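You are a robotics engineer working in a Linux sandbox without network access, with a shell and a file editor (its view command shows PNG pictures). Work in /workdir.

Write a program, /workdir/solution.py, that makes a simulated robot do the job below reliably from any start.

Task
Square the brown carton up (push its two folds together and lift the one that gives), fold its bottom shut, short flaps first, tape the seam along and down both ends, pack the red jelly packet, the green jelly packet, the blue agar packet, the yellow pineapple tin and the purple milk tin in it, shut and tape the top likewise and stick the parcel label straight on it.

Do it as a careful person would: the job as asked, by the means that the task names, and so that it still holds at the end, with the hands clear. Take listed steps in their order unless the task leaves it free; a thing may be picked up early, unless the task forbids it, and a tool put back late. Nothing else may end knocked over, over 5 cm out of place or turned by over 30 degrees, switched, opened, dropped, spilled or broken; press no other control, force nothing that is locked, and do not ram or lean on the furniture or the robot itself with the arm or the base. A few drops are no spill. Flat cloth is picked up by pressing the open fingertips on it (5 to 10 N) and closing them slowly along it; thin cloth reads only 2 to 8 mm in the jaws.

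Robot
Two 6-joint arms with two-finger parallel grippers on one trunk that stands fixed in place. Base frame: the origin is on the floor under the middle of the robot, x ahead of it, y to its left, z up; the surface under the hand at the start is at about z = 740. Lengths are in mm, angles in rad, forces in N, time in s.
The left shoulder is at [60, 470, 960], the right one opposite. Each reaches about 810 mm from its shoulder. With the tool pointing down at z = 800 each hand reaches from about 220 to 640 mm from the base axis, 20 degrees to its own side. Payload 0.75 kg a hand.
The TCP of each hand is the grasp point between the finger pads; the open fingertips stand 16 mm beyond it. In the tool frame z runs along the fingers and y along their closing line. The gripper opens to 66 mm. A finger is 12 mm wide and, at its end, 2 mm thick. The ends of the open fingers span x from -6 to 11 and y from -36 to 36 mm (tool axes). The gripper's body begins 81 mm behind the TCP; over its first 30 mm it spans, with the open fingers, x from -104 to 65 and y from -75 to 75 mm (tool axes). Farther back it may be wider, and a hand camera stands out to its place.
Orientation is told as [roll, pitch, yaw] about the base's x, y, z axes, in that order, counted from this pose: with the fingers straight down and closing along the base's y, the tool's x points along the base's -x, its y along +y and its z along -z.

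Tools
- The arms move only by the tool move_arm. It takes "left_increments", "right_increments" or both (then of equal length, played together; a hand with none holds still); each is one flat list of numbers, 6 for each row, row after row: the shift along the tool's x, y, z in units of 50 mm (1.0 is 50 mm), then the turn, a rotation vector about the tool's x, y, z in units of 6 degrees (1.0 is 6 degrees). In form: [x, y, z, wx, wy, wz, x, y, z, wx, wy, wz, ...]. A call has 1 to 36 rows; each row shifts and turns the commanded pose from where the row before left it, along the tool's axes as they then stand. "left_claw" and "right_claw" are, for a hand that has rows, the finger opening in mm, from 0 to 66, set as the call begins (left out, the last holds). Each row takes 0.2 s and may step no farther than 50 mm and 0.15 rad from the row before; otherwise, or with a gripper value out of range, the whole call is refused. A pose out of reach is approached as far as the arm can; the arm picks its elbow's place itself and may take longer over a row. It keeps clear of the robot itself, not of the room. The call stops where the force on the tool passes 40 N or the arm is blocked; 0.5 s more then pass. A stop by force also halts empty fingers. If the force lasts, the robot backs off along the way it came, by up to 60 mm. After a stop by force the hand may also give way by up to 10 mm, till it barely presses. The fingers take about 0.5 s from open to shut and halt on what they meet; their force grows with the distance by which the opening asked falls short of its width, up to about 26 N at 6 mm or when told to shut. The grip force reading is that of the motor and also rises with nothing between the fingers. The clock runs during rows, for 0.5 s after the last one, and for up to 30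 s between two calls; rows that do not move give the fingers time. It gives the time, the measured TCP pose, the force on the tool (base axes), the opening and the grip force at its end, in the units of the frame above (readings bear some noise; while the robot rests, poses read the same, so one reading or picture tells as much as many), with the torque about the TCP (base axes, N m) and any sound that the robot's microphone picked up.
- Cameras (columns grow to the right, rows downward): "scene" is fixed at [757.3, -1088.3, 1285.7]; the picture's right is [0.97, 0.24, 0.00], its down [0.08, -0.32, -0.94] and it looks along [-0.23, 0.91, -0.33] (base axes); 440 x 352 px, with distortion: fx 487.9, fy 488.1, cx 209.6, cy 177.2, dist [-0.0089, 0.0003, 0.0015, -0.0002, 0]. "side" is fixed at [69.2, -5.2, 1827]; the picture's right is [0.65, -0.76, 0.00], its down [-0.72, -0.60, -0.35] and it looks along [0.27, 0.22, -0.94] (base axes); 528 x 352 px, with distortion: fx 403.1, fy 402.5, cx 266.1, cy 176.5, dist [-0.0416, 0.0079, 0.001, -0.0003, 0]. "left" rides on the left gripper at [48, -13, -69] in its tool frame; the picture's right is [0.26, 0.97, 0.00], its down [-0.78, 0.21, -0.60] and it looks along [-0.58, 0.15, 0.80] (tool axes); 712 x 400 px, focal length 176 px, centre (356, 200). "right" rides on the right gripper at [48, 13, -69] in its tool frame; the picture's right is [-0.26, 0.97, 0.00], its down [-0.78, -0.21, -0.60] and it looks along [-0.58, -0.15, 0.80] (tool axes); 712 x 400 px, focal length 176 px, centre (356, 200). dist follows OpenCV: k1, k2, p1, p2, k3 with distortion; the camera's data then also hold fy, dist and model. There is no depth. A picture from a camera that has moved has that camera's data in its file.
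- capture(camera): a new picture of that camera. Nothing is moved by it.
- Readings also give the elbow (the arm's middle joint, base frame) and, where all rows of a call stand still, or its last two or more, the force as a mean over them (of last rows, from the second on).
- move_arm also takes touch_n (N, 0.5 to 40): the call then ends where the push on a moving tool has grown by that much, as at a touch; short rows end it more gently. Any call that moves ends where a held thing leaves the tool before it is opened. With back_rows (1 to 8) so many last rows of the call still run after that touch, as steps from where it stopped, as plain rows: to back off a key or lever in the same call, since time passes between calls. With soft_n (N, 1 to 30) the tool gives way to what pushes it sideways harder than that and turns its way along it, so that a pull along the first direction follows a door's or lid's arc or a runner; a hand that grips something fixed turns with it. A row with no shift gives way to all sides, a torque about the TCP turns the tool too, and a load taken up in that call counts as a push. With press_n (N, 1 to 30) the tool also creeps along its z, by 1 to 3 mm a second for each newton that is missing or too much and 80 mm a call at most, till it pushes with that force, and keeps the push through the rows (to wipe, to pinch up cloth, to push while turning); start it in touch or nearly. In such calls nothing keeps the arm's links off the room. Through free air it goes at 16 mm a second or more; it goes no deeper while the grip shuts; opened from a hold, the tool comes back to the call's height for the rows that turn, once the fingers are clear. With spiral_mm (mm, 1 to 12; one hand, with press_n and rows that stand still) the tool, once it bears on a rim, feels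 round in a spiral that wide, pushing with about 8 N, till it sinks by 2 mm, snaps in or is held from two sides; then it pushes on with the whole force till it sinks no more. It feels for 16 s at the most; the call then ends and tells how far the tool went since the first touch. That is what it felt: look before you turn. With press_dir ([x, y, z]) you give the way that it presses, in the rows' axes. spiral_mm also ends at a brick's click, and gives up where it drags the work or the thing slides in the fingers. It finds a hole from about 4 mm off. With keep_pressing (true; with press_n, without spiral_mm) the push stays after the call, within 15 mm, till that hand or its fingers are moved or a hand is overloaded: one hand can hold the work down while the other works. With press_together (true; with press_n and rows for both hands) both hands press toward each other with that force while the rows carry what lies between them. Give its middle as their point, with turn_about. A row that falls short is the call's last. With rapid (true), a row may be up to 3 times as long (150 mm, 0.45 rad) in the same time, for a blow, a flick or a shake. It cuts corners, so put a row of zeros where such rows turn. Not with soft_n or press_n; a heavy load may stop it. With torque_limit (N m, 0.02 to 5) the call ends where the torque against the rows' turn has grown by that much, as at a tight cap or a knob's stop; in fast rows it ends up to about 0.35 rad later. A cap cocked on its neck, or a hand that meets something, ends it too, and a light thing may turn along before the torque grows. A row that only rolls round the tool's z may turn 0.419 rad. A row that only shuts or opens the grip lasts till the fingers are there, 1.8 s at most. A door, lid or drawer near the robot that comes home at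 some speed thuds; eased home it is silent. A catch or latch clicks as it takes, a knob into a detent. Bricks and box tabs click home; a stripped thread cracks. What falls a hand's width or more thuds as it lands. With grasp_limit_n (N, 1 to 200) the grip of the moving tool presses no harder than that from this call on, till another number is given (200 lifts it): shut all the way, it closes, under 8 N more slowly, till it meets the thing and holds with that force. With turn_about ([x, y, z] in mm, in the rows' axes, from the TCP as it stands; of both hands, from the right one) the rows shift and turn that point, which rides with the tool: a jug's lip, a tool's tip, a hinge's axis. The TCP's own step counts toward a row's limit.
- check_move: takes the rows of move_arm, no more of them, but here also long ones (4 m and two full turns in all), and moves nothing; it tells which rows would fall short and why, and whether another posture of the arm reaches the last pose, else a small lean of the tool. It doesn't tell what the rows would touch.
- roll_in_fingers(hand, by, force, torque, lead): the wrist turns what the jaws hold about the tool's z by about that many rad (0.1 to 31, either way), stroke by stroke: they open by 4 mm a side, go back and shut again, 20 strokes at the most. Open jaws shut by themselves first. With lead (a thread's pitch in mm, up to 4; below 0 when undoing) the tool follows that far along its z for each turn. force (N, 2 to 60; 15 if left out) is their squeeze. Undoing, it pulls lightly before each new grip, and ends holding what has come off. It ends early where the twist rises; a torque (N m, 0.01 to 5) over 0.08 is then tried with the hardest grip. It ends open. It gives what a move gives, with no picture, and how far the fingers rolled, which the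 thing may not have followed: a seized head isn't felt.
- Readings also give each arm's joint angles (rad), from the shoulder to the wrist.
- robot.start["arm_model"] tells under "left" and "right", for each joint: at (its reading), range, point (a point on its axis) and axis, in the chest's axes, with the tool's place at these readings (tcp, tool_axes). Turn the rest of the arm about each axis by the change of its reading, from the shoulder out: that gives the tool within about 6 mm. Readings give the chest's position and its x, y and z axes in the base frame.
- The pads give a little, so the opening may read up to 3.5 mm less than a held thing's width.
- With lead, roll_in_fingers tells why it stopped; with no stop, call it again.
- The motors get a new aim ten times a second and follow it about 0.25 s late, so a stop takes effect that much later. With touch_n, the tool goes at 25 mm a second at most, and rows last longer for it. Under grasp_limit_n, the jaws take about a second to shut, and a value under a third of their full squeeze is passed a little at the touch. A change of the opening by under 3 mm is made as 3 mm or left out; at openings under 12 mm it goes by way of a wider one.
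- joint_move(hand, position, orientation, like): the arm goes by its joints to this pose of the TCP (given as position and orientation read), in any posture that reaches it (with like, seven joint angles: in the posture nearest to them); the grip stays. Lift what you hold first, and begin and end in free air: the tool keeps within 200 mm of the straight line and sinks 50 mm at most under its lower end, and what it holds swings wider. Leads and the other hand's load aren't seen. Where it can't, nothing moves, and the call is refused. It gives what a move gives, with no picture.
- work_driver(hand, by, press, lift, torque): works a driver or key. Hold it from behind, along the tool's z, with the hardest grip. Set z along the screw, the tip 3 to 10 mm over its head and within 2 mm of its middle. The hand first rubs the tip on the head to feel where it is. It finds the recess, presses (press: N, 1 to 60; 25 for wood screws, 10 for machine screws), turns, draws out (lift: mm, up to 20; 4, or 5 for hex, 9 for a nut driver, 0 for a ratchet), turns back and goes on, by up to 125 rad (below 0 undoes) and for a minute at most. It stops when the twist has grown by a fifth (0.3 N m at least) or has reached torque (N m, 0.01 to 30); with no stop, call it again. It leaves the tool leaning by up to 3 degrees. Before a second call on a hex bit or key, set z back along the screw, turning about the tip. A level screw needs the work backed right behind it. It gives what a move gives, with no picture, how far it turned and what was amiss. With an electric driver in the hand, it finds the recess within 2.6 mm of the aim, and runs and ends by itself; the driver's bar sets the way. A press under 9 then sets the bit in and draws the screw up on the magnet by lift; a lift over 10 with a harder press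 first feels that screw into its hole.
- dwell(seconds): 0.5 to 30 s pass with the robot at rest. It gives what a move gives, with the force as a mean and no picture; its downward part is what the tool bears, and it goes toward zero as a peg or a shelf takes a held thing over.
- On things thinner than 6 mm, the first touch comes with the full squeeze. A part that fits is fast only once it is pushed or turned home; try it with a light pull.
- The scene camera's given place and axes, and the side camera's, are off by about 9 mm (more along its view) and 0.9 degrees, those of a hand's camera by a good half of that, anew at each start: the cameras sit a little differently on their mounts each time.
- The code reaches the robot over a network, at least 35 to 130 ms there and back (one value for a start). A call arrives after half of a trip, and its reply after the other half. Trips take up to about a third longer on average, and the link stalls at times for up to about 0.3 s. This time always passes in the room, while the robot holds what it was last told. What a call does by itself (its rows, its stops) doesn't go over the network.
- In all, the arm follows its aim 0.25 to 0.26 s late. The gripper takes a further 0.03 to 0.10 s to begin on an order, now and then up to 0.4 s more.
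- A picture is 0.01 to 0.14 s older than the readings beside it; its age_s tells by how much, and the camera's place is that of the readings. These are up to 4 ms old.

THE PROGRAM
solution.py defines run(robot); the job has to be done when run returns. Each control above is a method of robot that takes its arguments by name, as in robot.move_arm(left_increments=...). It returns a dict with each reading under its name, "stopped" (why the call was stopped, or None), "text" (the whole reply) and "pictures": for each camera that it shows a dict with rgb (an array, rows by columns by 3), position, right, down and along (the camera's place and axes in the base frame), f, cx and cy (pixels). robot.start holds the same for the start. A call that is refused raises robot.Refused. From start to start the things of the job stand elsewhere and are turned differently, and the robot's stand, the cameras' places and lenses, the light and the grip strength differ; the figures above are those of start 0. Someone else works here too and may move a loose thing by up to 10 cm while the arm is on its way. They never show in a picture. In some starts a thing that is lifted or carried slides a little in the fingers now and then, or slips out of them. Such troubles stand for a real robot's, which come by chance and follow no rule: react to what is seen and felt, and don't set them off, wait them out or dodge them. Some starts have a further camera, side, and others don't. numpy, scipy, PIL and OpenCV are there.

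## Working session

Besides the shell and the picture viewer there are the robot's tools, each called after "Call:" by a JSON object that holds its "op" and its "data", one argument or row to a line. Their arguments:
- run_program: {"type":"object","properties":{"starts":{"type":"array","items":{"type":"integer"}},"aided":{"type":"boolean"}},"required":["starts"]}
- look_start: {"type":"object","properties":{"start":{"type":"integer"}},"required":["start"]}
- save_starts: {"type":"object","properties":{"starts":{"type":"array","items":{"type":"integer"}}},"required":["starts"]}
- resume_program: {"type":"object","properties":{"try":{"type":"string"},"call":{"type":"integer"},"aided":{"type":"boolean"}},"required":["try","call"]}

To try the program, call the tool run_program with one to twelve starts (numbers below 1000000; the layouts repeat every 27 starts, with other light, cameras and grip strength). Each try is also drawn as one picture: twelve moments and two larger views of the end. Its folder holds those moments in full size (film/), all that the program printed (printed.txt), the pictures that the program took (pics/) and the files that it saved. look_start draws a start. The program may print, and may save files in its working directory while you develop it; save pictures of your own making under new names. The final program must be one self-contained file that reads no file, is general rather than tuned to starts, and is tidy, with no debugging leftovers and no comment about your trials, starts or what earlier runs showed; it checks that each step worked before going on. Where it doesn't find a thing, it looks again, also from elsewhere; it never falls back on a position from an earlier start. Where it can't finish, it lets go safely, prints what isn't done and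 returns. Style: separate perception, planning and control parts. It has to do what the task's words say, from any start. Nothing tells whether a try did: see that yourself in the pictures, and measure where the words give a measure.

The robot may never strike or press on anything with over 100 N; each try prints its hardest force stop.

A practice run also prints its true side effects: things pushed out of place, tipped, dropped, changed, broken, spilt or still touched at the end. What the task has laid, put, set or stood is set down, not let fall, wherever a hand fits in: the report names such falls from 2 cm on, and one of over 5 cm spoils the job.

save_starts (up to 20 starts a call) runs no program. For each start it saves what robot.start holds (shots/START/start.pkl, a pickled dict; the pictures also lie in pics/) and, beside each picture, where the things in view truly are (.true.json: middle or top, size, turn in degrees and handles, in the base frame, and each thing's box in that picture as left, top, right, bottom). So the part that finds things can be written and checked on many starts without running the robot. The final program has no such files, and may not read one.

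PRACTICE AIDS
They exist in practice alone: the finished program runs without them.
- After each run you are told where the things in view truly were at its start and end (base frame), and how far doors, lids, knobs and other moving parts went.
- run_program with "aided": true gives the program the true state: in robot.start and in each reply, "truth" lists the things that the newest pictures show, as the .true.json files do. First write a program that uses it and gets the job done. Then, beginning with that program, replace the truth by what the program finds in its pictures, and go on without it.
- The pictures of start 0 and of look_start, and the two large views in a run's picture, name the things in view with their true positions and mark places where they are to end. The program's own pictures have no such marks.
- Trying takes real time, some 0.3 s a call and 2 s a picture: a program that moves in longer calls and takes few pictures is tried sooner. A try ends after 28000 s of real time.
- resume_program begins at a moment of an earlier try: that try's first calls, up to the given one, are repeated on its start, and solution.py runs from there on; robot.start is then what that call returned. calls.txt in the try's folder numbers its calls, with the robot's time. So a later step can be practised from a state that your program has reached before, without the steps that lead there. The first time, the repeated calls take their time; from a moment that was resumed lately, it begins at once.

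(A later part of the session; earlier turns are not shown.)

```bash
cd /workdir && ls && wc -l prog/* dev/* && cat prog/0_base.py prog/1_see.py
```

```text
__pycache__
dev
exp
pics
prog
runs
shots
solution.py
src
start0
tools
view
  166 prog/0_base.py
  382 prog/1_see.py
   86 prog/2_plan.py
  143 prog/3_control.py
    2 dev/build.sh
   35 dev/harness.py
   31 dev/lib.py
   23 dev/survey.py
  868 total
"""Square up, fold, tape, pack and label a carton with two arms.

Lengths are in mm, forces in N, joint angles in rad and all other angles in degrees.
The file has five parts: geometry, perception, planning, control and the job.
"""
from dataclasses import dataclass, field, replace

import cv2
import numpy as np
from scipy.ndimage import map_coordinates
from scipy.spatial.transform import Rotation

# ======================================================================================
# Geometry
# ======================================================================================

DEG = np.pi / 180
X, Y, Z = np.eye(3)
ZERO = np.zeros(3)
HANDS = ('left', 'right')
SIDES = (('left', 1), ('right', -1))
TABLE = 740.0
DOWN = np.diag([-1.0, 1.0, -1.0])


class Trouble(Exception):
    """A step can't be carried out, or didn't work."""


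def vec(*values):
    return np.array(values, float)


def unit(v):
    return v / np.linalg.norm(v)


def turn(rotvec):
    return cv2.Rodrigues(np.asarray(rotvec, float))[0]


def about(axis, degrees):
    return turn(axis * degrees * DEG)


def rotvec(R):
    return Rotation.from_matrix(R).as_rotvec()


def sin(degrees):
    return np.sin(degrees * DEG)


def cos(degrees):
    return np.cos(degrees * DEG)


def heading(v):
    return np.arctan2(v[1], v[0]) / DEG


def wrap(degrees, middle=0.0, period=360.0):
    """The equivalent angle that lies nearest to middle."""
    return middle + (degrees - middle + period / 2) % period - period / 2


def aim(azimuth, tilt, roll=0.0):
    """Tool axes: fingers tilted from straight down toward an azimuth, then rolled."""
    return about(Z, azimuth) @ about(Y, -tilt) @ DOWN @ about(Z, roll)


@dataclass(frozen=True)
class Spot:
    """Where a thing stands on the table: u runs along it, v across it."""
    x: float
    y: float
    yaw: float

    @property
    def U(self):
        return vec(cos(self.yaw), sin(self.yaw), 0)

    @property
    def V(self):
        return vec(-sin(self.yaw), cos(self.yaw), 0)

    def at(self, u=0.0, v=0.0, height=0.0):
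        return vec(self.x, self.y, TABLE + height) + u * self.U + v * self.V

    def local(self, point):
        return about(Z, -self.yaw) @ (point - self.at())

    def shifted(self, u=0.0, v=0.0, yaw=0.0):
        return Spot(*self.at(u, v)[:2], self.yaw + yaw)

    def toward(self, other, share):
        return Spot(self.x + (other.x - self.x) * share, self.y + (other.y - self.y) * share,
                    self.yaw + (other.yaw - self.yaw) * share)

    def distance(self, other):
        return np.hypot(self.x - other.x, self.y - other.y)


SHOULDER = {'left': vec(60, 470, 960), 'right': vec(60, -470, 960)}
JOINT_LOW = vec(-3.054, -1.815, 0.42, -3.054, -1.832, -3.054)
JOINT_HIGH = vec(3.054, 1.2217, 3.106, 3.054, 2.199, 3.054)
MIRROR = vec(-1, 1, 1, -1, 1, -1)
UPPER_ARM, FOREARM, HAND_LENGTH, ELBOW_OFFSET = 305.9, 300.0, 199.8, 0.196
FLANGE = np.array([[0, 0, 1.0], [0, 1, 0], [-1, 0, 0]])
TIP = 16.0


@dataclass
class Posture:
    """An arm at given joint angles."""
    p: np.ndarray
    R: np.ndarray
    axes: np.ndarray
    pivots: np.ndarray

    def jacobian(self, point):
        """How a point on the tool shifts, and the tool turns, with each joint."""
        return np.vstack([np.cross(self.axes, point - self.pivots).T, self.axes.T])


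def forward(hand, q):
    base = turn(Z * q[0])
    lean = q[1] + ELBOW_OFFSET
    shoulder = SHOULDER[hand]
    elbow = shoulder + base @ vec(np.sin(lean), 0, np.cos(lean)) * UPPER_ARM
    forearm = base @ turn(Y * (q[1] + q[2] - np.pi / 2))
    wrist = elbow + FOREARM * forearm[:, 0]
    rolled = forearm @ turn(X * q[3])
    R = rolled @ turn(Y * q[4]) @ turn(X * q[5]) @ FLANGE
    axes = np.array([Z, base[:, 1], base[:, 1], forearm[:, 0], rolled[:, 1], R[:, 2]])
    pivots = np.array([shoulder, shoulder, elbow, wrist, wrist, wrist])
    return Posture(wrist + HAND_LENGTH * R[:, 2], R, axes, pivots)


def inverse(hand, p, R, wrist_up=False):
    """Joint angles for a tool pose, or None where it is out of reach."""
    d = p - HAND_LENGTH * R[:, 2] - SHOULDER[hand]
    c = (d @ d - UPPER_ARM ** 2 - FOREARM ** 2) / (2 * UPPER_ARM * FOREARM)
    if abs(c) > 1:
        return None
    bend = np.arccos(c)
    q0 = np.arctan2(d[1], d[0])
    q1 = (np.arctan2(np.hypot(d[0], d[1]), d[2]) - ELBOW_OFFSET
          - np.arctan2(FOREARM * np.sin(bend), UPPER_ARM + FOREARM * c))
    q2 = bend + ELBOW_OFFSET
    M = (turn(Z * q0) @ turn(Y * (q1 + q2 - np.pi / 2))).T @ R @ FLANGE.T
    s = -1 if wrist_up else 1
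    q = vec(q0, q1, q2, np.arctan2(s * M[1, 0], -s * M[2, 0]),
            s * np.arccos(np.clip(M[0, 0], -1, 1)), np.arctan2(s * M[0, 1], s * M[0, 2]))
    return q if np.all(q > JOINT_LOW + 0.02) and np.all(q < JOINT_HIGH - 0.02) else None


def read_joints(reply, hand):
    q = np.delete(np.array(reply[hand + '_joint angles'], float), 2)
    return q * MIRROR if hand == 'left' else q


def read_pose(reply, hand):
    R = Rotation.from_euler('xyz', reply[hand + '_orientation']).as_matrix() @ DOWN
    return np.array(reply[hand + '_position'], float), R


# ======================================================================================
# Perception
# ======================================================================================

# ---- Cameras -------------------------------------------------------------------------

FINGERS_OPEN = ([(0, 116), (130, 130), (305, 136), (322, 160), (190, 400), (0, 400)],
                [(404, 168), (430, 166), (520, 220), (640, 236), (712, 280), (712, 400), (450, 400)])
FINGERS_ANY = ([(0, 116), (130, 130), (330, 136), (712, 190), (712, 400), (0, 400)],)
CALIBRATION_SPREAD = np.r_[[1.5 * DEG] * 6, [3.5] * 3, [0.35 * DEG] * 3]
VIEW_SPREAD = np.r_[[0.4] * 3, [0.08 * DEG] * 3]


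class Calibration:
    """Per hand: six joint offsets, the camera's shift and turn on its mount, and its tint."""

    def __init__(self):
        self.values = {hand: np.zeros(12) for hand in HANDS}
        self.tint = {hand: np.zeros(2) for hand in HANDS}
        self.light = dict.fromkeys(HANDS, 180.0)

    def joints(self, hand):
        return self.values[hand][:6]


class View:
    """One picture of a hand camera, with the joint readings that go with it."""

    def __init__(self, hand, q, gap, picture, calibration):
        self.hand, self.q, self.calibration = hand, q, calibration
        self.rgb = np.asarray(picture['rgb'], np.float32)
        self.f, self.centre = picture['f'], vec(picture['cx'], picture['cy']) - 0.5
        read = forward(hand, q)
        axes = np.column_stack([picture['right'], picture['down'], picture['along']])
        self.mount_p = read.R.T @ (vec(*picture['position']) - read.p)
        self.mount_R = read.R.T @ Rotation.from_matrix(axes).as_matrix()
        self.free = np.ones(self.rgb.shape[:2], np.uint8)
        for outline in FINGERS_OPEN if gap > 63 else FINGERS_ANY:
            cv2.fillPoly(self.free, [np.array(outline, np.int32)], 0)
        if hand == 'right':
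            self.free = self.free[:, ::-1].copy()
        smooth = cv2.GaussianBlur(self.rgb, (0, 0), 0.8) + 3
        self.bright = smooth.max(2)
        self.chroma = np.log(smooth[..., :2] / smooth[..., 1:])
        self.maps = {}
        self.place()

    def place(self):
        values = self.calibration.values[self.hand]
        self.tool = forward(self.hand, self.q + values[:6])
        self.p = self.tool.p + self.tool.R @ (self.mount_p + values[6:9])
        self.R = self.tool.R @ turn(values[9:]) @ self.mount_R

    def twist_by_calibration(self):
        return np.hstack([self.tool.jacobian(self.p), np.kron(np.eye(2), self.tool.R)])

    def project(self, points):
        """Pixels of points; what lies behind the camera lands far outside the picture."""
        seen = (points - self.p) @ self.R
        depth = seen[..., 2:]
        return np.where(depth > 10, self.centre + self.f * seen[..., :2] / np.maximum(depth, 10), -1e4)

    def rays(self, pixels):
        return np.c_[(pixels - self.centre) / self.f, np.ones(len(pixels))] @ self.R.T

    def shows(self, pixels):
        height, width = self.free.shape
        column, row = np.rint(np.clip(pixels, -1, 9999)).astype(int).T
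        inside = (column > 0) & (row > 0) & (column < width - 1) & (row < height - 1)
        return (inside & (self.free[row * inside, column * inside] > 0)).T

    def colour(self, kind):
        """For each pixel, from 0 to 1, how much it looks like this kind of surface."""
        if kind not in self.maps:
            a, b = np.moveaxis(self.chroma - self.calibration.tint[self.hand].astype(np.float32), 2, 0)
            self.maps[kind] = COLOURS[kind](a, b, self.bright / self.calibration.light[self.hand])
        return self.maps[kind]

    def sample(self, image, pixels):
        return map_coordinates(image, [pixels[..., 1], pixels[..., 0]], order=1, mode='nearest')

    def colour_at(self, kind, points):
        """The colour's values at points, and which of them are in view."""
        pixels = self.project(points)
        return self.sample(self.colour(kind), pixels), self.shows(pixels)


# ---- Colours: a = log(red / green) and b = log(green / blue), both less the table's ----

def ramp(value, zero, one):
    return np.clip((value - zero) / (one - zero), 0, 1)


def brownness(a, b, light, most):
    along, off = (0.135 * a + 0.2 * b) / 0.0582, np.abs(0.2 * a - 0.135 * b) / 0.241
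    return (ramp(along, 0.15, 0.8) * ramp(along, most + 0.5, most) * ramp(light, 0.1, 0.16)
            * ramp(off - 0.05 * along, 0.08, 0.04))


COLOURS = {
    'card': lambda a, b, light: brownness(a, b, light, 1.7),
    'taped card': lambda a, b, light: brownness(a, b, light, 6.0),
    'robot': lambda a, b, light: ramp(light, 0.45, 0.35) * ramp(a + b, 0.2, 0.05),
}


def measure_tint(views):
    """The table's colour and brightness as these views of one camera show it."""
    points = np.array([(x, y, TABLE) for x in range(320, 680, 12) for y in range(-500, 500, 12)], float)
    found = []
    for view in views:
        pixels = view.project(points)
        column, row = pixels[view.shows(pixels)].astype(int).T
        found.append(np.c_[view.chroma[row, column], view.bright[row, column]])
    found = np.concatenate(found)
    found = found[found[:, 2] > 0.6 * np.percentile(found[:, 2], 70)]
    warmth = found[:, 0] + found[:, 1]
    table = found[np.abs(warmth - np.percentile(warmth, 35)) < 0.1]
    return np.median(table[:, :2], axis=0), float(np.median(table[:, 2]))


# ---- Shapes: a model is a list of (prism, axes, place) ---------------------------------

class Prism:
    """A convex outline, counter-clockwise in x and y, drawn out along z."""

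    def __init__(self, outline, low, high, spacing):
        outline = np.array(outline, float)
        n = len(outline)
        sides = np.roll(outline, -1, 0) - outline
        outward = np.c_[sides[:, 1], -sides[:, 0], np.zeros(n)] / np.linalg.norm(sides, axis=1)[:, None]
        self.normals = np.vstack([outward, -Z, Z])
        self.offsets = np.r_[(outward[:, :2] * outline).sum(1), -low, high]
        points, directions, faces = [], [], []
        for i in range(n):
            a, b = outline[i], outline[(i + 1) % n]
            for start, end, pair in ((vec(*a, low), vec(*b, low), (i, n)),
                                     (vec(*a, high), vec(*b, high), (i, n + 1)),
                                     (vec(*a, low), vec(*a, high), (i, (i - 1) % n))):
                count = int(round(np.linalg.norm(end - start) / spacing))
                points += [start + (end - start) * (k + 0.5) / count for k in range(count)]
                directions += [unit(end - start)] * count
                faces += [pair] * count
        self.points, self.directions, self.faces = map(np.array, (points, directions, faces))

    def rim(self, eye):
        """Which edge points lie on the outline as seen from eye."""
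        facing = self.normals @ eye > self.offsets
        return facing[self.faces[:, 0]] != facing[self.faces[:, 1]]

    def depth(self, eye, rays):
        """How far along each ray it is met; infinite where it isn't."""
        slope = rays @ self.normals.T
        reach = (self.offsets - self.normals @ eye) / np.where(np.abs(slope) < 1e-9, 1e-9, slope)
        enter = np.where(slope < 0, reach, 0).max(1)
        return np.where(enter < np.where(slope >= 0, reach, np.inf).min(1), enter, np.inf)


def block(xs, ys, zs, spacing=6.0):
    return Prism([(xs[0], ys[0]), (xs[1], ys[0]), (xs[1], ys[1]), (xs[0], ys[1])], *zs, spacing)


def drum(radius, zs, x=0.0, y=0.0):
    return Prism([(x + radius * cos(a), y + radius * sin(a)) for a in range(0, 360, 10)], *zs,
                 radius * 10 * DEG)


def depth_of(model, eye, rays):
    return np.min([shape.depth((eye - p) @ R, rays @ R) for shape, R, p in model], axis=0)


# The carton: inner length and width, board, flap length, and the hinges' heights over its middle.
LENGTH, WIDTH, BOARD, FLAP = 210.0, 150.0, 3.5, 75.5
LONG_HINGE, SHORT_HINGE = 45.5, 42.0
HALF_LENGTH, HALF_WIDTH = LENGTH / 2 + BOARD, WIDTH / 2 + BOARD
STANDING, SITTING = LONG_HINGE + FLAP, LONG_HINGE + BOARD / 2
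WALLS = [block((0, side), (-BOARD, 0), (-hinge, hinge))
         for side, hinge in ((LENGTH, LONG_HINGE), (WIDTH, SHORT_HINGE))]
FLAPS = [block((4, side - 4), (-BOARD / 2, BOARD / 2), (0, FLAP)) for side in (LENGTH, WIDTH)]


def carton(spot, middle, shear=90.0, flaps=(0, 0, 0, 0)):
    """The carton with its middle so high over the table, or lying on a long wall (None).

    flaps are the upper ones' angles, inward from upright: near, right, far and left.
    """
    across = WIDTH * vec(cos(shear), sin(shear), 0)
    corners = [-X * LENGTH / 2, X * LENGTH / 2, X * LENGTH / 2 + across, -X * LENGTH / 2 + across]
    if middle is None:
        R, p = about(Z, spot.yaw) @ about(X, 90), spot.at(height=BOARD)
    else:
        R = about(Z, spot.yaw)
        p = spot.at(height=middle) - R @ across / 2
    model = []
    for i, (corner, way) in enumerate(zip(corners, (0, shear, 180, 180 + shear))):
        wall, hinge = R @ about(Z, way), (LONG_HINGE, SHORT_HINGE)[i % 2]
        start = p + R @ corner
        model.append((WALLS[i % 2], wall, start))
        model.append((FLAPS[i % 2], wall @ about(X, -flaps[i]), start + wall @ vec(0, -BOARD / 2, hinge)))
        model.append((FLAPS[i % 2], wall @ about(X, -90 if middle == SITTING else 180),
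                      start + wall @ vec(0, -BOARD / 2, -hinge)))
    return model


# ---- Fitting a model's outline to pictures ---------------------------------------------

@dataclass
class Outline:
    """Points on a model's outline in one view."""
    part: np.ndarray
    local: np.ndarray
    pixels: np.ndarray
    outward: np.ndarray

    def points(self, model):
        R, p = (np.array([piece[i] for piece in model]) for i in (1, 2))
        return np.einsum('nij,nj->ni', R[self.part], self.local) + p[self.part]


def outline_of(view, model, others=()):
    """The outline of a model against what lies behind it, less what others hide."""
    rims = [shape.rim((view.p - p) @ R) for shape, R, p in model]
    part = np.concatenate([np.full(rim.sum(), i) for i, rim in enumerate(rims)])
    local = np.concatenate([shape.points[rim] for (shape, _, _), rim in zip(model, rims)])
    along = np.concatenate([shape.directions[rim] @ R.T for (shape, R, _), rim in zip(model, rims)])
    points = Outline(part, local, None, None).points(model)
    pixels = view.project(points)
    tangent = view.project(points + along) - pixels
    size = np.linalg.norm(tangent, axis=1)
    keep = np.flatnonzero(view.shows(pixels) & (size > 0.1) & (size < 30))
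    normal = tangent[keep, ::-1] * (1, -1) / size[keep, None]
    ahead, behind = (depth_of(model, view.p, view.rays(pixels[keep] + k * normal)) < np.inf
                     for k in (0.7, -0.7))
    normal[ahead] *= -1
    good = (ahead != behind) & (depth_of(model, view.p, view.rays(pixels[keep] + 3 * normal)) == np.inf)
    if others:
        good &= depth_of(others, view.p, points[keep] - view.p) > 0.98
    keep = keep[good]
    return Outline(part[keep], local[keep], pixels[keep], normal[good])


def find_edges(view, outline, kind, reach):
    """How far outward of each outline point the colour ends, and how clearly (0 to 1)."""
    offsets = np.arange(-reach - 3, reach + 4)
    line = outline.pixels[:, None] + offsets[:, None] * outline.outward[:, None]
    inside = view.sample(view.colour(kind), line)
    barred = ~view.shows(line)
    if kind != 'label':
        barred |= view.sample(view.colour('robot'), line) > 0.5
    score = (inside[:, :-6] + inside[:, 1:-5] - inside[:, 5:-1] - inside[:, 6:]) / 2
    score += 0.3 * (inside[:, 2:-4] - inside[:, 4:-2])
    score[barred[:, :-6] | barred[:, 6:]] = 0
    best = (score * (1 - 0.4 * np.abs(offsets[3:-3]) / reach)).argmax(1)
    rows = np.arange(len(best))
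    near = line[rows[:, None], best[:, None] + np.arange(7)]
    colours = np.stack([view.sample(view.rgb[..., c], near) for c in range(3)], axis=-1)
    colours = np.concatenate([colours, np.full((len(best), 7, 1), 14.0)], axis=-1)
    pure = colours[:, [0, 6]]
    mix = np.linalg.solve(pure @ pure.transpose(0, 2, 1) + 1e-3 * np.eye(2), pure @ colours.transpose(0, 2, 1))
    share = np.clip(mix[:, 0] / np.maximum(mix.sum(1), 0.05), 0, 1)
    shift = offsets[3:-3][best] - 2.5 + share[:, 1:6].sum(1)
    hidden = barred[:, reach:reach + 7].any(1)
    return shift, ramp(score[rows, best], 0.3, 0.8), hidden


def pixel_gradient(view, points, direction):
    """How the pixel of each point moves along its direction as the point moves."""
    seen = (points - view.p) @ view.R
    depth = seen[:, 2:]
    return (view.f * np.c_[direction, -(direction * seen[:, :2]).sum(1) / depth[:, 0]] / depth) @ view.R.T


@dataclass
class Fit:
    values: np.ndarray
    spread: np.ndarray
    match: float
    count: int

    @property
    def spot(self):
        return Spot(*self.values[:3])


def fit(views, build, start, spread, kind, reaches=(8, 5, 3, 3), others=(), calibration=None):
    """Move the values of build(values) till its outline lies on the colour's edges.

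    With a calibration, that is fitted too. match is the share of the outline that is found.
    """
    start, n = np.array(start, float), len(start)
    values = start.copy()
    prior = np.r_[spread, CALIBRATION_SPREAD, CALIBRATION_SPREAD] if calibration else np.array(spread, float)
    for reach in reaches:
        model = build(values)
        nudged = [build(values + 0.05 * e) for e in np.eye(n)]
        systems, seen = [], 0
        for view in views:
            outline = outline_of(view, model, others)
            if len(outline.part) < 3:
                continue
            shift, clear, hidden = find_edges(view, outline, kind, reach)
            seen += (~hidden | (clear > 0)).sum()
            points = outline.points(model)
            gradient = pixel_gradient(view, points, outline.outward)
            by_camera = -np.c_[gradient, np.cross(points - view.p, gradient)]
            J = np.zeros((len(points), len(prior)))
            for i, other in enumerate(nudged):
                J[:, i] = (gradient * (outline.points(other) - points)).sum(1) / 0.05
            if calibration:
                first = n + 12 * HANDS.index(view.hand)
                J[:, first:first + 12] = by_camera @ view.twist_by_calibration()
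            systems.append((J * prior, by_camera * VIEW_SPREAD, shift, clear))
        gone = np.r_[values - start, *calibration.values.values()] if calibration else values - start
        change, covariance, errors = solve_robustly(systems, gone / prior, max(0.6, reach / 5))
        change *= prior
        values += change[:n]
        if calibration:
            for i, hand in enumerate(HANDS):
                calibration.values[hand] += change[n + 12 * i:n + 12 * i + 12]
            for view in views:
                view.place()
    found = int((errors < 1.5).sum())
    return Fit(values, (np.sqrt(np.diag(covariance)) * prior)[:n], found / max(seen, 1), found)


def solve_robustly(systems, gone, scale):
    """Least squares that lets strays go and lets each camera lie a little off its place."""
    errors = [np.zeros(len(system[2])) for system in systems]
    for width in (8 * scale, 3 * scale, 1.5 * scale, scale, scale):
        H, g, kept = np.eye(len(gone)), -gone, []
        for (J, C, shift, clear), error in zip(systems, errors):
            weight = clear / (1 + (error / width) ** 2) ** 2 / (1.3 * scale) ** 2
            Jw, Cw = J.T * weight, C.T * weight
            own = np.linalg.solve(Cw @ C + np.eye(6), Cw)
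            H = H + Jw @ J - Jw @ C @ (own @ J)
            g = g + Jw @ shift - Jw @ C @ (own @ shift)
            kept.append(own)
        change = np.linalg.solve(H, g)
        errors = [left - C @ (own @ left) for (J, C, shift, _), own in zip(systems, kept)
                  for left in [shift - J @ change]]
    errors = [np.where(system[3] > 0, np.abs(error), 99) for system, error in zip(systems, errors)]
    return change, np.linalg.inv(H), np.concatenate(errors + [[]])


def plan_of(views, kind, height, cell=4.0):
    """The colour as the views show it on a level plane: (points, mean value, number of views)."""
    xs, ys = np.arange(200, 760, cell), np.arange(-720, 720, cell)
    points = np.stack([*np.meshgrid(xs, ys, indexing='ij'), np.full((len(xs), len(ys)), TABLE + height)], -1)
    total, count = np.zeros((2, len(xs), len(ys)))
    for view in views:
        value, shown = view.colour_at(kind, points)
        total += value * shown
        count += shown
    return points, total / np.maximum(count, 1), count


def patches(views, kind, height, least=0.5, cell=4.0):
    """The patches of a colour on a level plane, largest first, as arrays of x and y."""
    points, value, _ = plan_of(views, kind, height, cell)
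    count, labels = cv2.connectedComponents((value > least).astype(np.uint8))
    return sorted((points[labels == i][:, :2] for i in range(1, count)), key=len, reverse=True)


def long_axis(patch):
    """The middle and the long side's heading of the smallest rectangle around a patch."""
    (x, y), (width, height), angle = cv2.minAreaRect(patch.astype(np.float32))
    return Spot(x, y, angle if width > height else angle + 90)


def calibrate(views, calibration):
    """Fit the arms' and the cameras' errors, and the flat carton's place, to the survey."""
    for hand in HANDS:
        calibration.tint[hand], calibration.light[hand] = measure_tint([v for v in views if v.hand == hand])
    brown = patches(views, 'card', 10, least=0.4)
    if not brown:
        raise Trouble('the carton is not in sight')
    spot = long_axis(brown[0])
    spot = replace(spot, yaw=wrap(spot.yaw, -90, 180)).shifted(u=-WIDTH / 2)
    return fit(views, lambda v: carton(Spot(*v), None, 2.0), (spot.x, spot.y, spot.yaw), (30, 30, 10),
               'card', (30, 24, 16, 10, 6, 4, 3, 3), calibration=calibration)
```

```bash
cd /workdir && cat prog/2_plan.py prog/3_control.py dev/harness.py dev/survey.py dev/lib.py dev/build.sh; cat /tmp/t1.py
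```

```text
# ======================================================================================
# Planning
# ======================================================================================


@dataclass(frozen=True)
class Way:
    """A tool pose to go to, with the push to be exerted there (base axes)."""
    p: np.ndarray
    R: np.ndarray
    push: np.ndarray = field(default_factory=ZERO.copy)
    wrist_up: bool = False
    by_joints: bool = False


@dataclass(frozen=True)
class Row:
    q: np.ndarray
    push: np.ndarray

    def toward(self, other, share):
        return Row(self.q + (other.q - self.q) * share, self.push + (other.push - self.push) * share)


def solve(hand, p, R, wrist_up):
    q = inverse(hand, p, R, wrist_up)
    if q is None:
        raise Trouble(f'the {hand} hand cannot reach {np.round(p).tolist()}')
    return q


def leg(hand, start, way):
    """The row for each share of the leg from start to way: straight, or by the joints."""
    end = Row(solve(hand, way.p, way.R, way.wrist_up), way.push)
    if way.by_joints or way.wrist_up != (start.q[4] < 0):
        return lambda share: start.toward(end, share)
    first = forward(hand, start.q)
    spin = rotvec(first.R.T @ way.R)

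    def row(share):
        p, R = first.p + (way.p - first.p) * share, first.R @ turn(spin * share)
        return replace(start.toward(end, share), q=solve(hand, p, R, way.wrist_up))
    return row


def pieces(hand, a, b, step, spin):
    """Into how many rows the stretch between two rows has to be cut."""
    pa, pb = forward(hand, a.q), forward(hand, b.q)
    return max(np.linalg.norm(pb.p - pa.p) / step, np.abs(b.q - a.q).max() / 0.2,
               np.linalg.norm(rotvec(pa.R.T @ pb.R)) / (spin * DEG), 1e-3)


def plan_rows(starts, ways, step, spin):
    """Cut the hands' ways into rows; the n-th ways of both hands are reached together."""
    ways = {hand: w if isinstance(w, list) else [w] for hand, w in ways.items()}
    rows = [starts]
    for n in range(max(map(len, ways.values()))):
        legs = {hand: leg(hand, rows[-1][hand], w[min(n, len(w) - 1)]) for hand, w in ways.items()}
        count = int(np.ceil(max(pieces(hand, rows[-1][hand], legs[hand](1), step, spin)
                                for hand in ways)))
        for k in range(1, count + 1):
            last, new = rows[-1], {hand: legs[hand](k / count) for hand in ways}
            if any(np.abs(new[hand].q - last[hand].q).max() > 2.5 for hand in ways):
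                raise Trouble('a wrist would have to turn past its stop')
            cuts = int(np.ceil(max(pieces(hand, last[hand], new[hand], step, spin)
                                   for hand in ways) / 1.15))
            rows += [{hand: last[hand].toward(new[hand], c / cuts) for hand in ways}
                     for c in range(1, cuts + 1)]
    return rows[1:]


def at_joints(hand, q):
    """A way by the joints; q is given for the right arm and mirrored for the left."""
    posture = forward(hand, q * MIRROR if hand == 'left' else q)
    return Way(posture.p, posture.R, by_joints=True)


SURVEY = [vec(*q) for q in (
    (0.30, 0.05, 1.75, 0.00, 1.10, 0.10), (0.55, 0.11, 1.87, 0.18, 0.55, -0.43),
    (0.72, -0.09, 2.05, 0.79, 0.33, 0.36), (0.93, 0.12, 1.62, -0.14, 1.31, 1.07),
    (0.01, 0.64, 1.18, 1.06, 1.71, 1.90), (-0.14, 0.52, 1.46, 0.87, 1.63, -0.25),
    (-0.18, 0.58, 1.51, 0.98, 1.69, -1.77), (0.11, 0.52, 1.38, 0.47, 1.76, -2.81),
    (-0.01, -0.09, 2.47, 1.90, 0.55, -2.54), (0.76, 0.35, 1.36, -0.10, 1.14, -2.52),
    (0.35, 0.20, 1.55, 0.00, 1.20, -0.20))]


# ======================================================================================
# Control
# ======================================================================================

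JOINT_STIFFNESS = vec(75, 270, 200, 75, 150, 11) * 1000
MAX_ROWS = 36


class Stopped(Trouble):
    """The robot ended a move early."""


@dataclass
class Load:
    """What a hand carries, and the point at which it pushes (tool axes)."""
    weight: float = 0.0
    middle: np.ndarray = field(default_factory=ZERO.copy)
    contact: np.ndarray = field(default_factory=ZERO.copy)


class Arm:
    """Turns true joint angles and wanted pushes into commands for one soft arm."""

    def __init__(self, hand, calibration):
        self.hand = hand
        self.calibration = calibration
        self.load = Load()
        self.command = self.goal = self.drag = None

    def true_joints(self, reply):
        return read_joints(reply, self.hand) + self.calibration.joints(self.hand)

    def reset(self, reply):
        self.command = read_pose(reply, self.hand)
        self.goal = Row(self.true_joints(reply), ZERO)
        self.drag = np.zeros(6)

    def lead(self, posture, q):
        """How far the command has to lie ahead to make up for sag and friction."""
        upper, fore = np.sin(q[1] + ELBOW_OFFSET), np.sin(q[1] + q[2])
        along = posture.axes @ np.cross(Z, posture.R[:, 2])
        across = posture.axes @ np.cross(Z, posture.R[:, 0])
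        sag = vec(0, -17.3 * upper - 8.9 * fore - 3.4 * along[1], -6.9 * fore - 4.9 * along[2],
                  -6.8 * along[3] + 3.4 * across[3], -4.2 * along[4] + 2 * across[4], 0)
        friction = vec(2, 6.5 + 13 * abs(upper), 7 + 2 * along[2], 3.5, 3.5, 3.5)
        return (sag + friction * self.drag) / 1000

    def command_for(self, row):
        posture = forward(self.hand, row.q)
        lift = self.load.weight * Z
        torque = (np.cross(posture.R @ self.load.contact, row.push)
                  + np.cross(posture.R @ self.load.middle, lift))
        give = posture.jacobian(posture.p).T @ np.r_[row.push + lift, torque] / JOINT_STIFFNESS
        q = row.q - self.calibration.joints(self.hand) + self.lead(posture, row.q) + give
        aimed = forward(self.hand, q)
        return aimed.p, aimed.R

    def advance(self, row):
        """The shift and turn, in the robot's units, that lead on to this row."""
        self.drag = np.clip(self.drag + (row.q - self.goal.q) / 0.004, -1, 1)
        (p0, R0), (p1, R1) = self.command, self.command_for(row)
        shift, spin = R0.T @ (p1 - p0), rotvec(R0.T @ R1)
        shift *= min(1, 49.5 / max(np.linalg.norm(shift), 1e-9))
        spin *= min(1, 0.148 / max(np.linalg.norm(spin), 1e-9))
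        self.command, self.goal = (p0 + R0 @ shift, R0 @ turn(spin)), row
        return [*(shift / 50), *(spin / (6 * DEG))]


class Arms:
    """Both arms: plays planned ways and tells how they went."""

    def __init__(self, robot, calibration):
        self.robot = robot
        self.reply = robot.start
        self.arm = {hand: Arm(hand, calibration) for hand in HANDS}
        self.sounds = []
        self.reset()

    def reset(self):
        for arm in self.arm.values():
            arm.reset(self.reply)

    def take(self, reply):
        self.reply = reply
        if reply.get('heard'):
            self.sounds.append(str(reply['heard']))

    def pose(self, hand):
        return forward(hand, self.arm[hand].true_joints(self.reply))

    def goal(self, hand):
        row = self.arm[hand].goal
        posture = forward(hand, row.q)
        return Way(posture.p, posture.R, row.push, wrist_up=row.q[4] < 0)

    def gap(self, hand):
        return self.reply[hand + '_finger_gap']

    def carry(self, hand, load=None):
        self.arm[hand].load = load or Load()

    def jump(self, hand, q):
        """A move by the joints, after which the commanded pose is known."""
        arm = self.arm[hand]
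        arm.goal, arm.drag = Row(q, ZERO), np.zeros(6)
        p, R = arm.command = arm.command_for(arm.goal)
        like = np.insert(q * MIRROR if hand == 'left' else q, 2, 0.0)
        angles = Rotation.from_matrix(R @ DOWN).as_euler('xyz')
        self.take(self.robot.joint_move(hand=hand, position=p.tolist(),
                                        orientation=angles.tolist(), like=like.tolist()))

    def move(self, ways, step=25.0, spin=6.0, hold=0, claw=None, grip=None):
        """Play ways ({hand: way or list}) together; claw is one opening or {hand: opening}."""
        rows = plan_rows({hand: self.arm[hand].goal for hand in ways}, ways, step, spin)
        options = {} if grip is None else {'grasp_limit_n': grip}
        if claw is not None:
            openings = claw if isinstance(claw, dict) else dict.fromkeys(ways, claw)
            options.update({hand + '_claw': float(gap) for hand, gap in openings.items()})
        rows += rows[-1:] * hold
        for first in range(0, len(rows), MAX_ROWS):
            for hand in ways:
                options[hand + '_increments'] = [float(x) for row in rows[first:first + MAX_ROWS]
                                                 for x in self.arm[hand].advance(row[hand])]
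            self.take(self.robot.move_arm(**options))
            if self.reply['stopped'] or any('out of reach' in key for key in self.reply):
                self.reset()
                raise Stopped(self.reply['stopped'] or 'a pose was out of reach')

    def stay(self, hands, rows, claw=None, grip=None):
        self.move({hand: self.goal(hand) for hand in hands}, hold=rows - 1, claw=claw, grip=grip)

    def shift(self, hand, by, **options):
        goal = self.goal(hand)
        self.move({hand: replace(goal, p=goal.p + by, push=ZERO)}, **options)

    def wait(self, seconds):
        self.take(self.robot.dwell(seconds=seconds))

    def view(self, hand):
        picture = self.robot.capture(camera=hand)['pictures'][hand]
        return View(hand, read_joints(self.reply, hand), self.gap(hand), picture, self.arm[hand].calibration)


# ---------------------------------------------------------------- development harness
import os, pickle, glob, time, builtins
np.set_printoptions(precision=1, suppress=True, linewidth=220)
def log(*a):
    if os.getcwd().startswith('/workdir/runs'):
        with open('log.txt', 'a') as f: builtins.print(*a, file=f)
    else: builtins.print(*a)
class Spy:
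    def __init__(s, robot, n=0):
        s.r = robot; s.start = robot.start; s.n = n; s.Refused = robot.Refused; s.last = robot.start
        s.truth = {t['name']: t for t in robot.start.get('truth', [])}; s.seen = dict(s.truth); s.tag = ''; s.pic = 0
    def __getattr__(s, name):
        def call(**k):
            r = getattr(s.r, name)(**k); s.n += 1
            if name == 'capture':
                s.seen = {t['name']: t for t in r.get('truth', [])}; s.truth.update(s.seen)
                c = k['camera']; p = r['pictures'][c]
                with open('views.pkl', 'ab') as f:
                    pickle.dump(dict(n=s.n, cam=c, tag=s.tag, seen=s.seen, reply={a: b for a, b in s.last.items() if a not in ('pictures', 'truth', 'text', 'arm_model')}, pic={a: b for a, b in p.items() if a != 'rgb'}), f)
            else: s.last = r
            return r
        return call
_move = Arms.move
def _logged(s, ways, *a, **k):
    err = None
    try: _move(s, ways, *a, **k)
    except Stopped as e: err = e
    r = s.reply; out = []
    for h in ways:
        P = s.pose(h); w = ways[h][-1] if isinstance(ways[h], list) else ways[h]
        out.append(f"{h[0]} {np.round(P.p).astype(int)} e{np.round(P.p - w.p).astype(int)} F{np.round(r[h + '_force']).astype(int)} g{r[h + '_finger_gap']:.0f}/{r[h + '_finger_force']:.0f}")
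    log(f"#{s.robot.n} {s.robot.tag}", ' | '.join(out).replace('[ ', '[').replace('  ', ' ').replace('  ', ' '), r.get('heard') or '', 'STOP ' + str(err)[:110] if err else '')
    if err: raise err
Arms.move = _logged
def run(robot):
    R=Spy(robot); cal=Calibration(); arms=Arms(R,cal)
    for h in HANDS: arms.jump(h, SURVEY[0]*(MIRROR if h=='left' else 1))
    R.tag='survey'
    for q in SURVEY:
        arms.move({h:at_joints(h,q) for h in HANDS},step=40,spin=8,hold=1,claw=66)
        for h in HANDS: arms.view(h)
    T=R.truth
    def look(h,c,Q,d,tag):
        R.tag=tag
        try: arms.move({h:Way(c-Q@vec(*d),Q)},step=40,spin=8,hold=1); arms.view(h)
        except Trouble as e: log('skip',tag,e)
    g=T['red tape gun']; c=vec(*g['centre']); S=Spot(c[0],c[1],g['yaw'])
    look('right',c,aim(g['yaw'],0),(30,0,190),'gun')
    look('right',S.at(-90,-17,30),aim(g['yaw'],0),(0,0,100),'gun')
    c=vec(*T['purple milk tin']['centre'])
    look('right',c,aim(-30,0),(45,0,110),'purple'); look('right',c,aim(-30,0),(0,0,70),'purple')
    arms.shift('right',Z*150)
    for n,tilt in (('red jelly packet',28),('green jelly packet',28),('blue agar packet',8),('yellow pineapple tin',8)):
        t=T[n]; c=vec(*t['centre']); Q=aim(-80 if 'tin' in n else t['yaw'],tilt)
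        look('left',c,Q,(30,0,170),n.split()[0]); look('left',c,Q,(0,0,105),n.split()[0]); arms.shift('left',Z*70)
    t=T['parcel label']; c=vec(*t['centre'])
    look('left',c,aim(t['yaw']+90,15),(40,0,120),'label')
import sys,glob,json,pickle,time
for f in sorted(glob.glob('/workdir/prog/[0-9]_*.py')): exec(compile(open(f).read(),f,'exec'))
np.set_printoptions(precision=2,suppress=True,linewidth=220)
sys.path.insert(0,'/workdir/tools')
from mont import mont
def rdir(r,s='*'): return sorted(glob.glob(f'/workdir/runs/{r:03d}_start{s}'))[0]
def records(d):
    f=open(d+'/views.pkl','rb'); out=[]
    while True:
        try: out.append(pickle.load(f))
        except EOFError: break
    for cam in ('left','right','scene','side'):
        rs=[r for r in out if r['cam']==cam]; fs=sorted(glob.glob(f'{d}/pics/*_{cam}.png'),key=lambda f:int(f.split('/')[-1].split('_')[0]))
        for r,f in zip(rs[::-1],fs[::-1]): r['file']=f
    return out
def rgb(r): return cv2.imread(r['file'])[:,:,::-1].copy()
def mkview(r,cal):
    h=r['cam']; v=View(h,read_joints(r['reply'],h),r['reply'][h+'_finger_gap'],dict(r['pic'],rgb=rgb(r)),cal); v.rec=r; return v
def alltruth(recs):
    T={}
    for r in recs[::-1]: T.update(r['seen'])
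    return T
def draw(view,model,kind=None,others=(),k=2,reach=3,crop=None):
    im=cv2.resize(view.rgb[:,:,::-1].astype(np.uint8),None,fx=k,fy=k,interpolation=cv2.INTER_CUBIC)
    o=outline_of(view,model,others)
    cl=find_edges(view,o,kind,reach) if kind and len(o.part) else None
    for i,u in enumerate(o.pixels):
        c=(255,0,0) if cl is None or cl[2][i] else (0,255,0) if cl[1][i]>0 and abs(cl[0][i])<1.5 else (0,0,255)
        cv2.circle(im,tuple(np.rint((u+.5)*k*16-8).astype(int).tolist()),14,c,-1,cv2.LINE_AA,4)
    return im[:250*k] if crop is None else im[crop[1]*k:crop[3]*k,crop[0]*k:crop[2]*k]
SETS=[(74,7)]+[(75,s) for s in (42,56,64,72,48,79)]
#!/bin/bash
cd /workdir; cat prog/[0-9]_*.py "$@" > solution.py; python3 -m py_compile solution.py && wc -l solution.py
exec(open('/workdir/dev/lib.py').read())
for run,s in SETS:
    R=records(rdir(run,s)); T=alltruth(R); cal=Calibration(); t0=time.time()
    V=[mkview(r,cal) for r in R if r['tag']=='survey']; f=calibrate(V,cal); t=T['brown carton']
    print(s,f.values,t['centre'][:2],t['yaw'],'match %.2f'%f.match,f.count,f.spread,'%.1fs'%(time.time()-t0))
    for h in HANDS: print('   ',cal.values[h]/np.r_[[DEG]*6,1,1,1,[DEG]*3],cal.tint[h],cal.light[h])
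    pickle.dump(cal.__dict__,open(f'/tmp/cal{s}.pkl','wb'))
    if s==int(sys.argv[1]): mont([draw(v,carton(f.spot,None,2.),'card',k=1) for v in V[2:20:2]+V[3:20:2][:7]][:12],2,1,'/workdir/view/a.png',['']*12)
```

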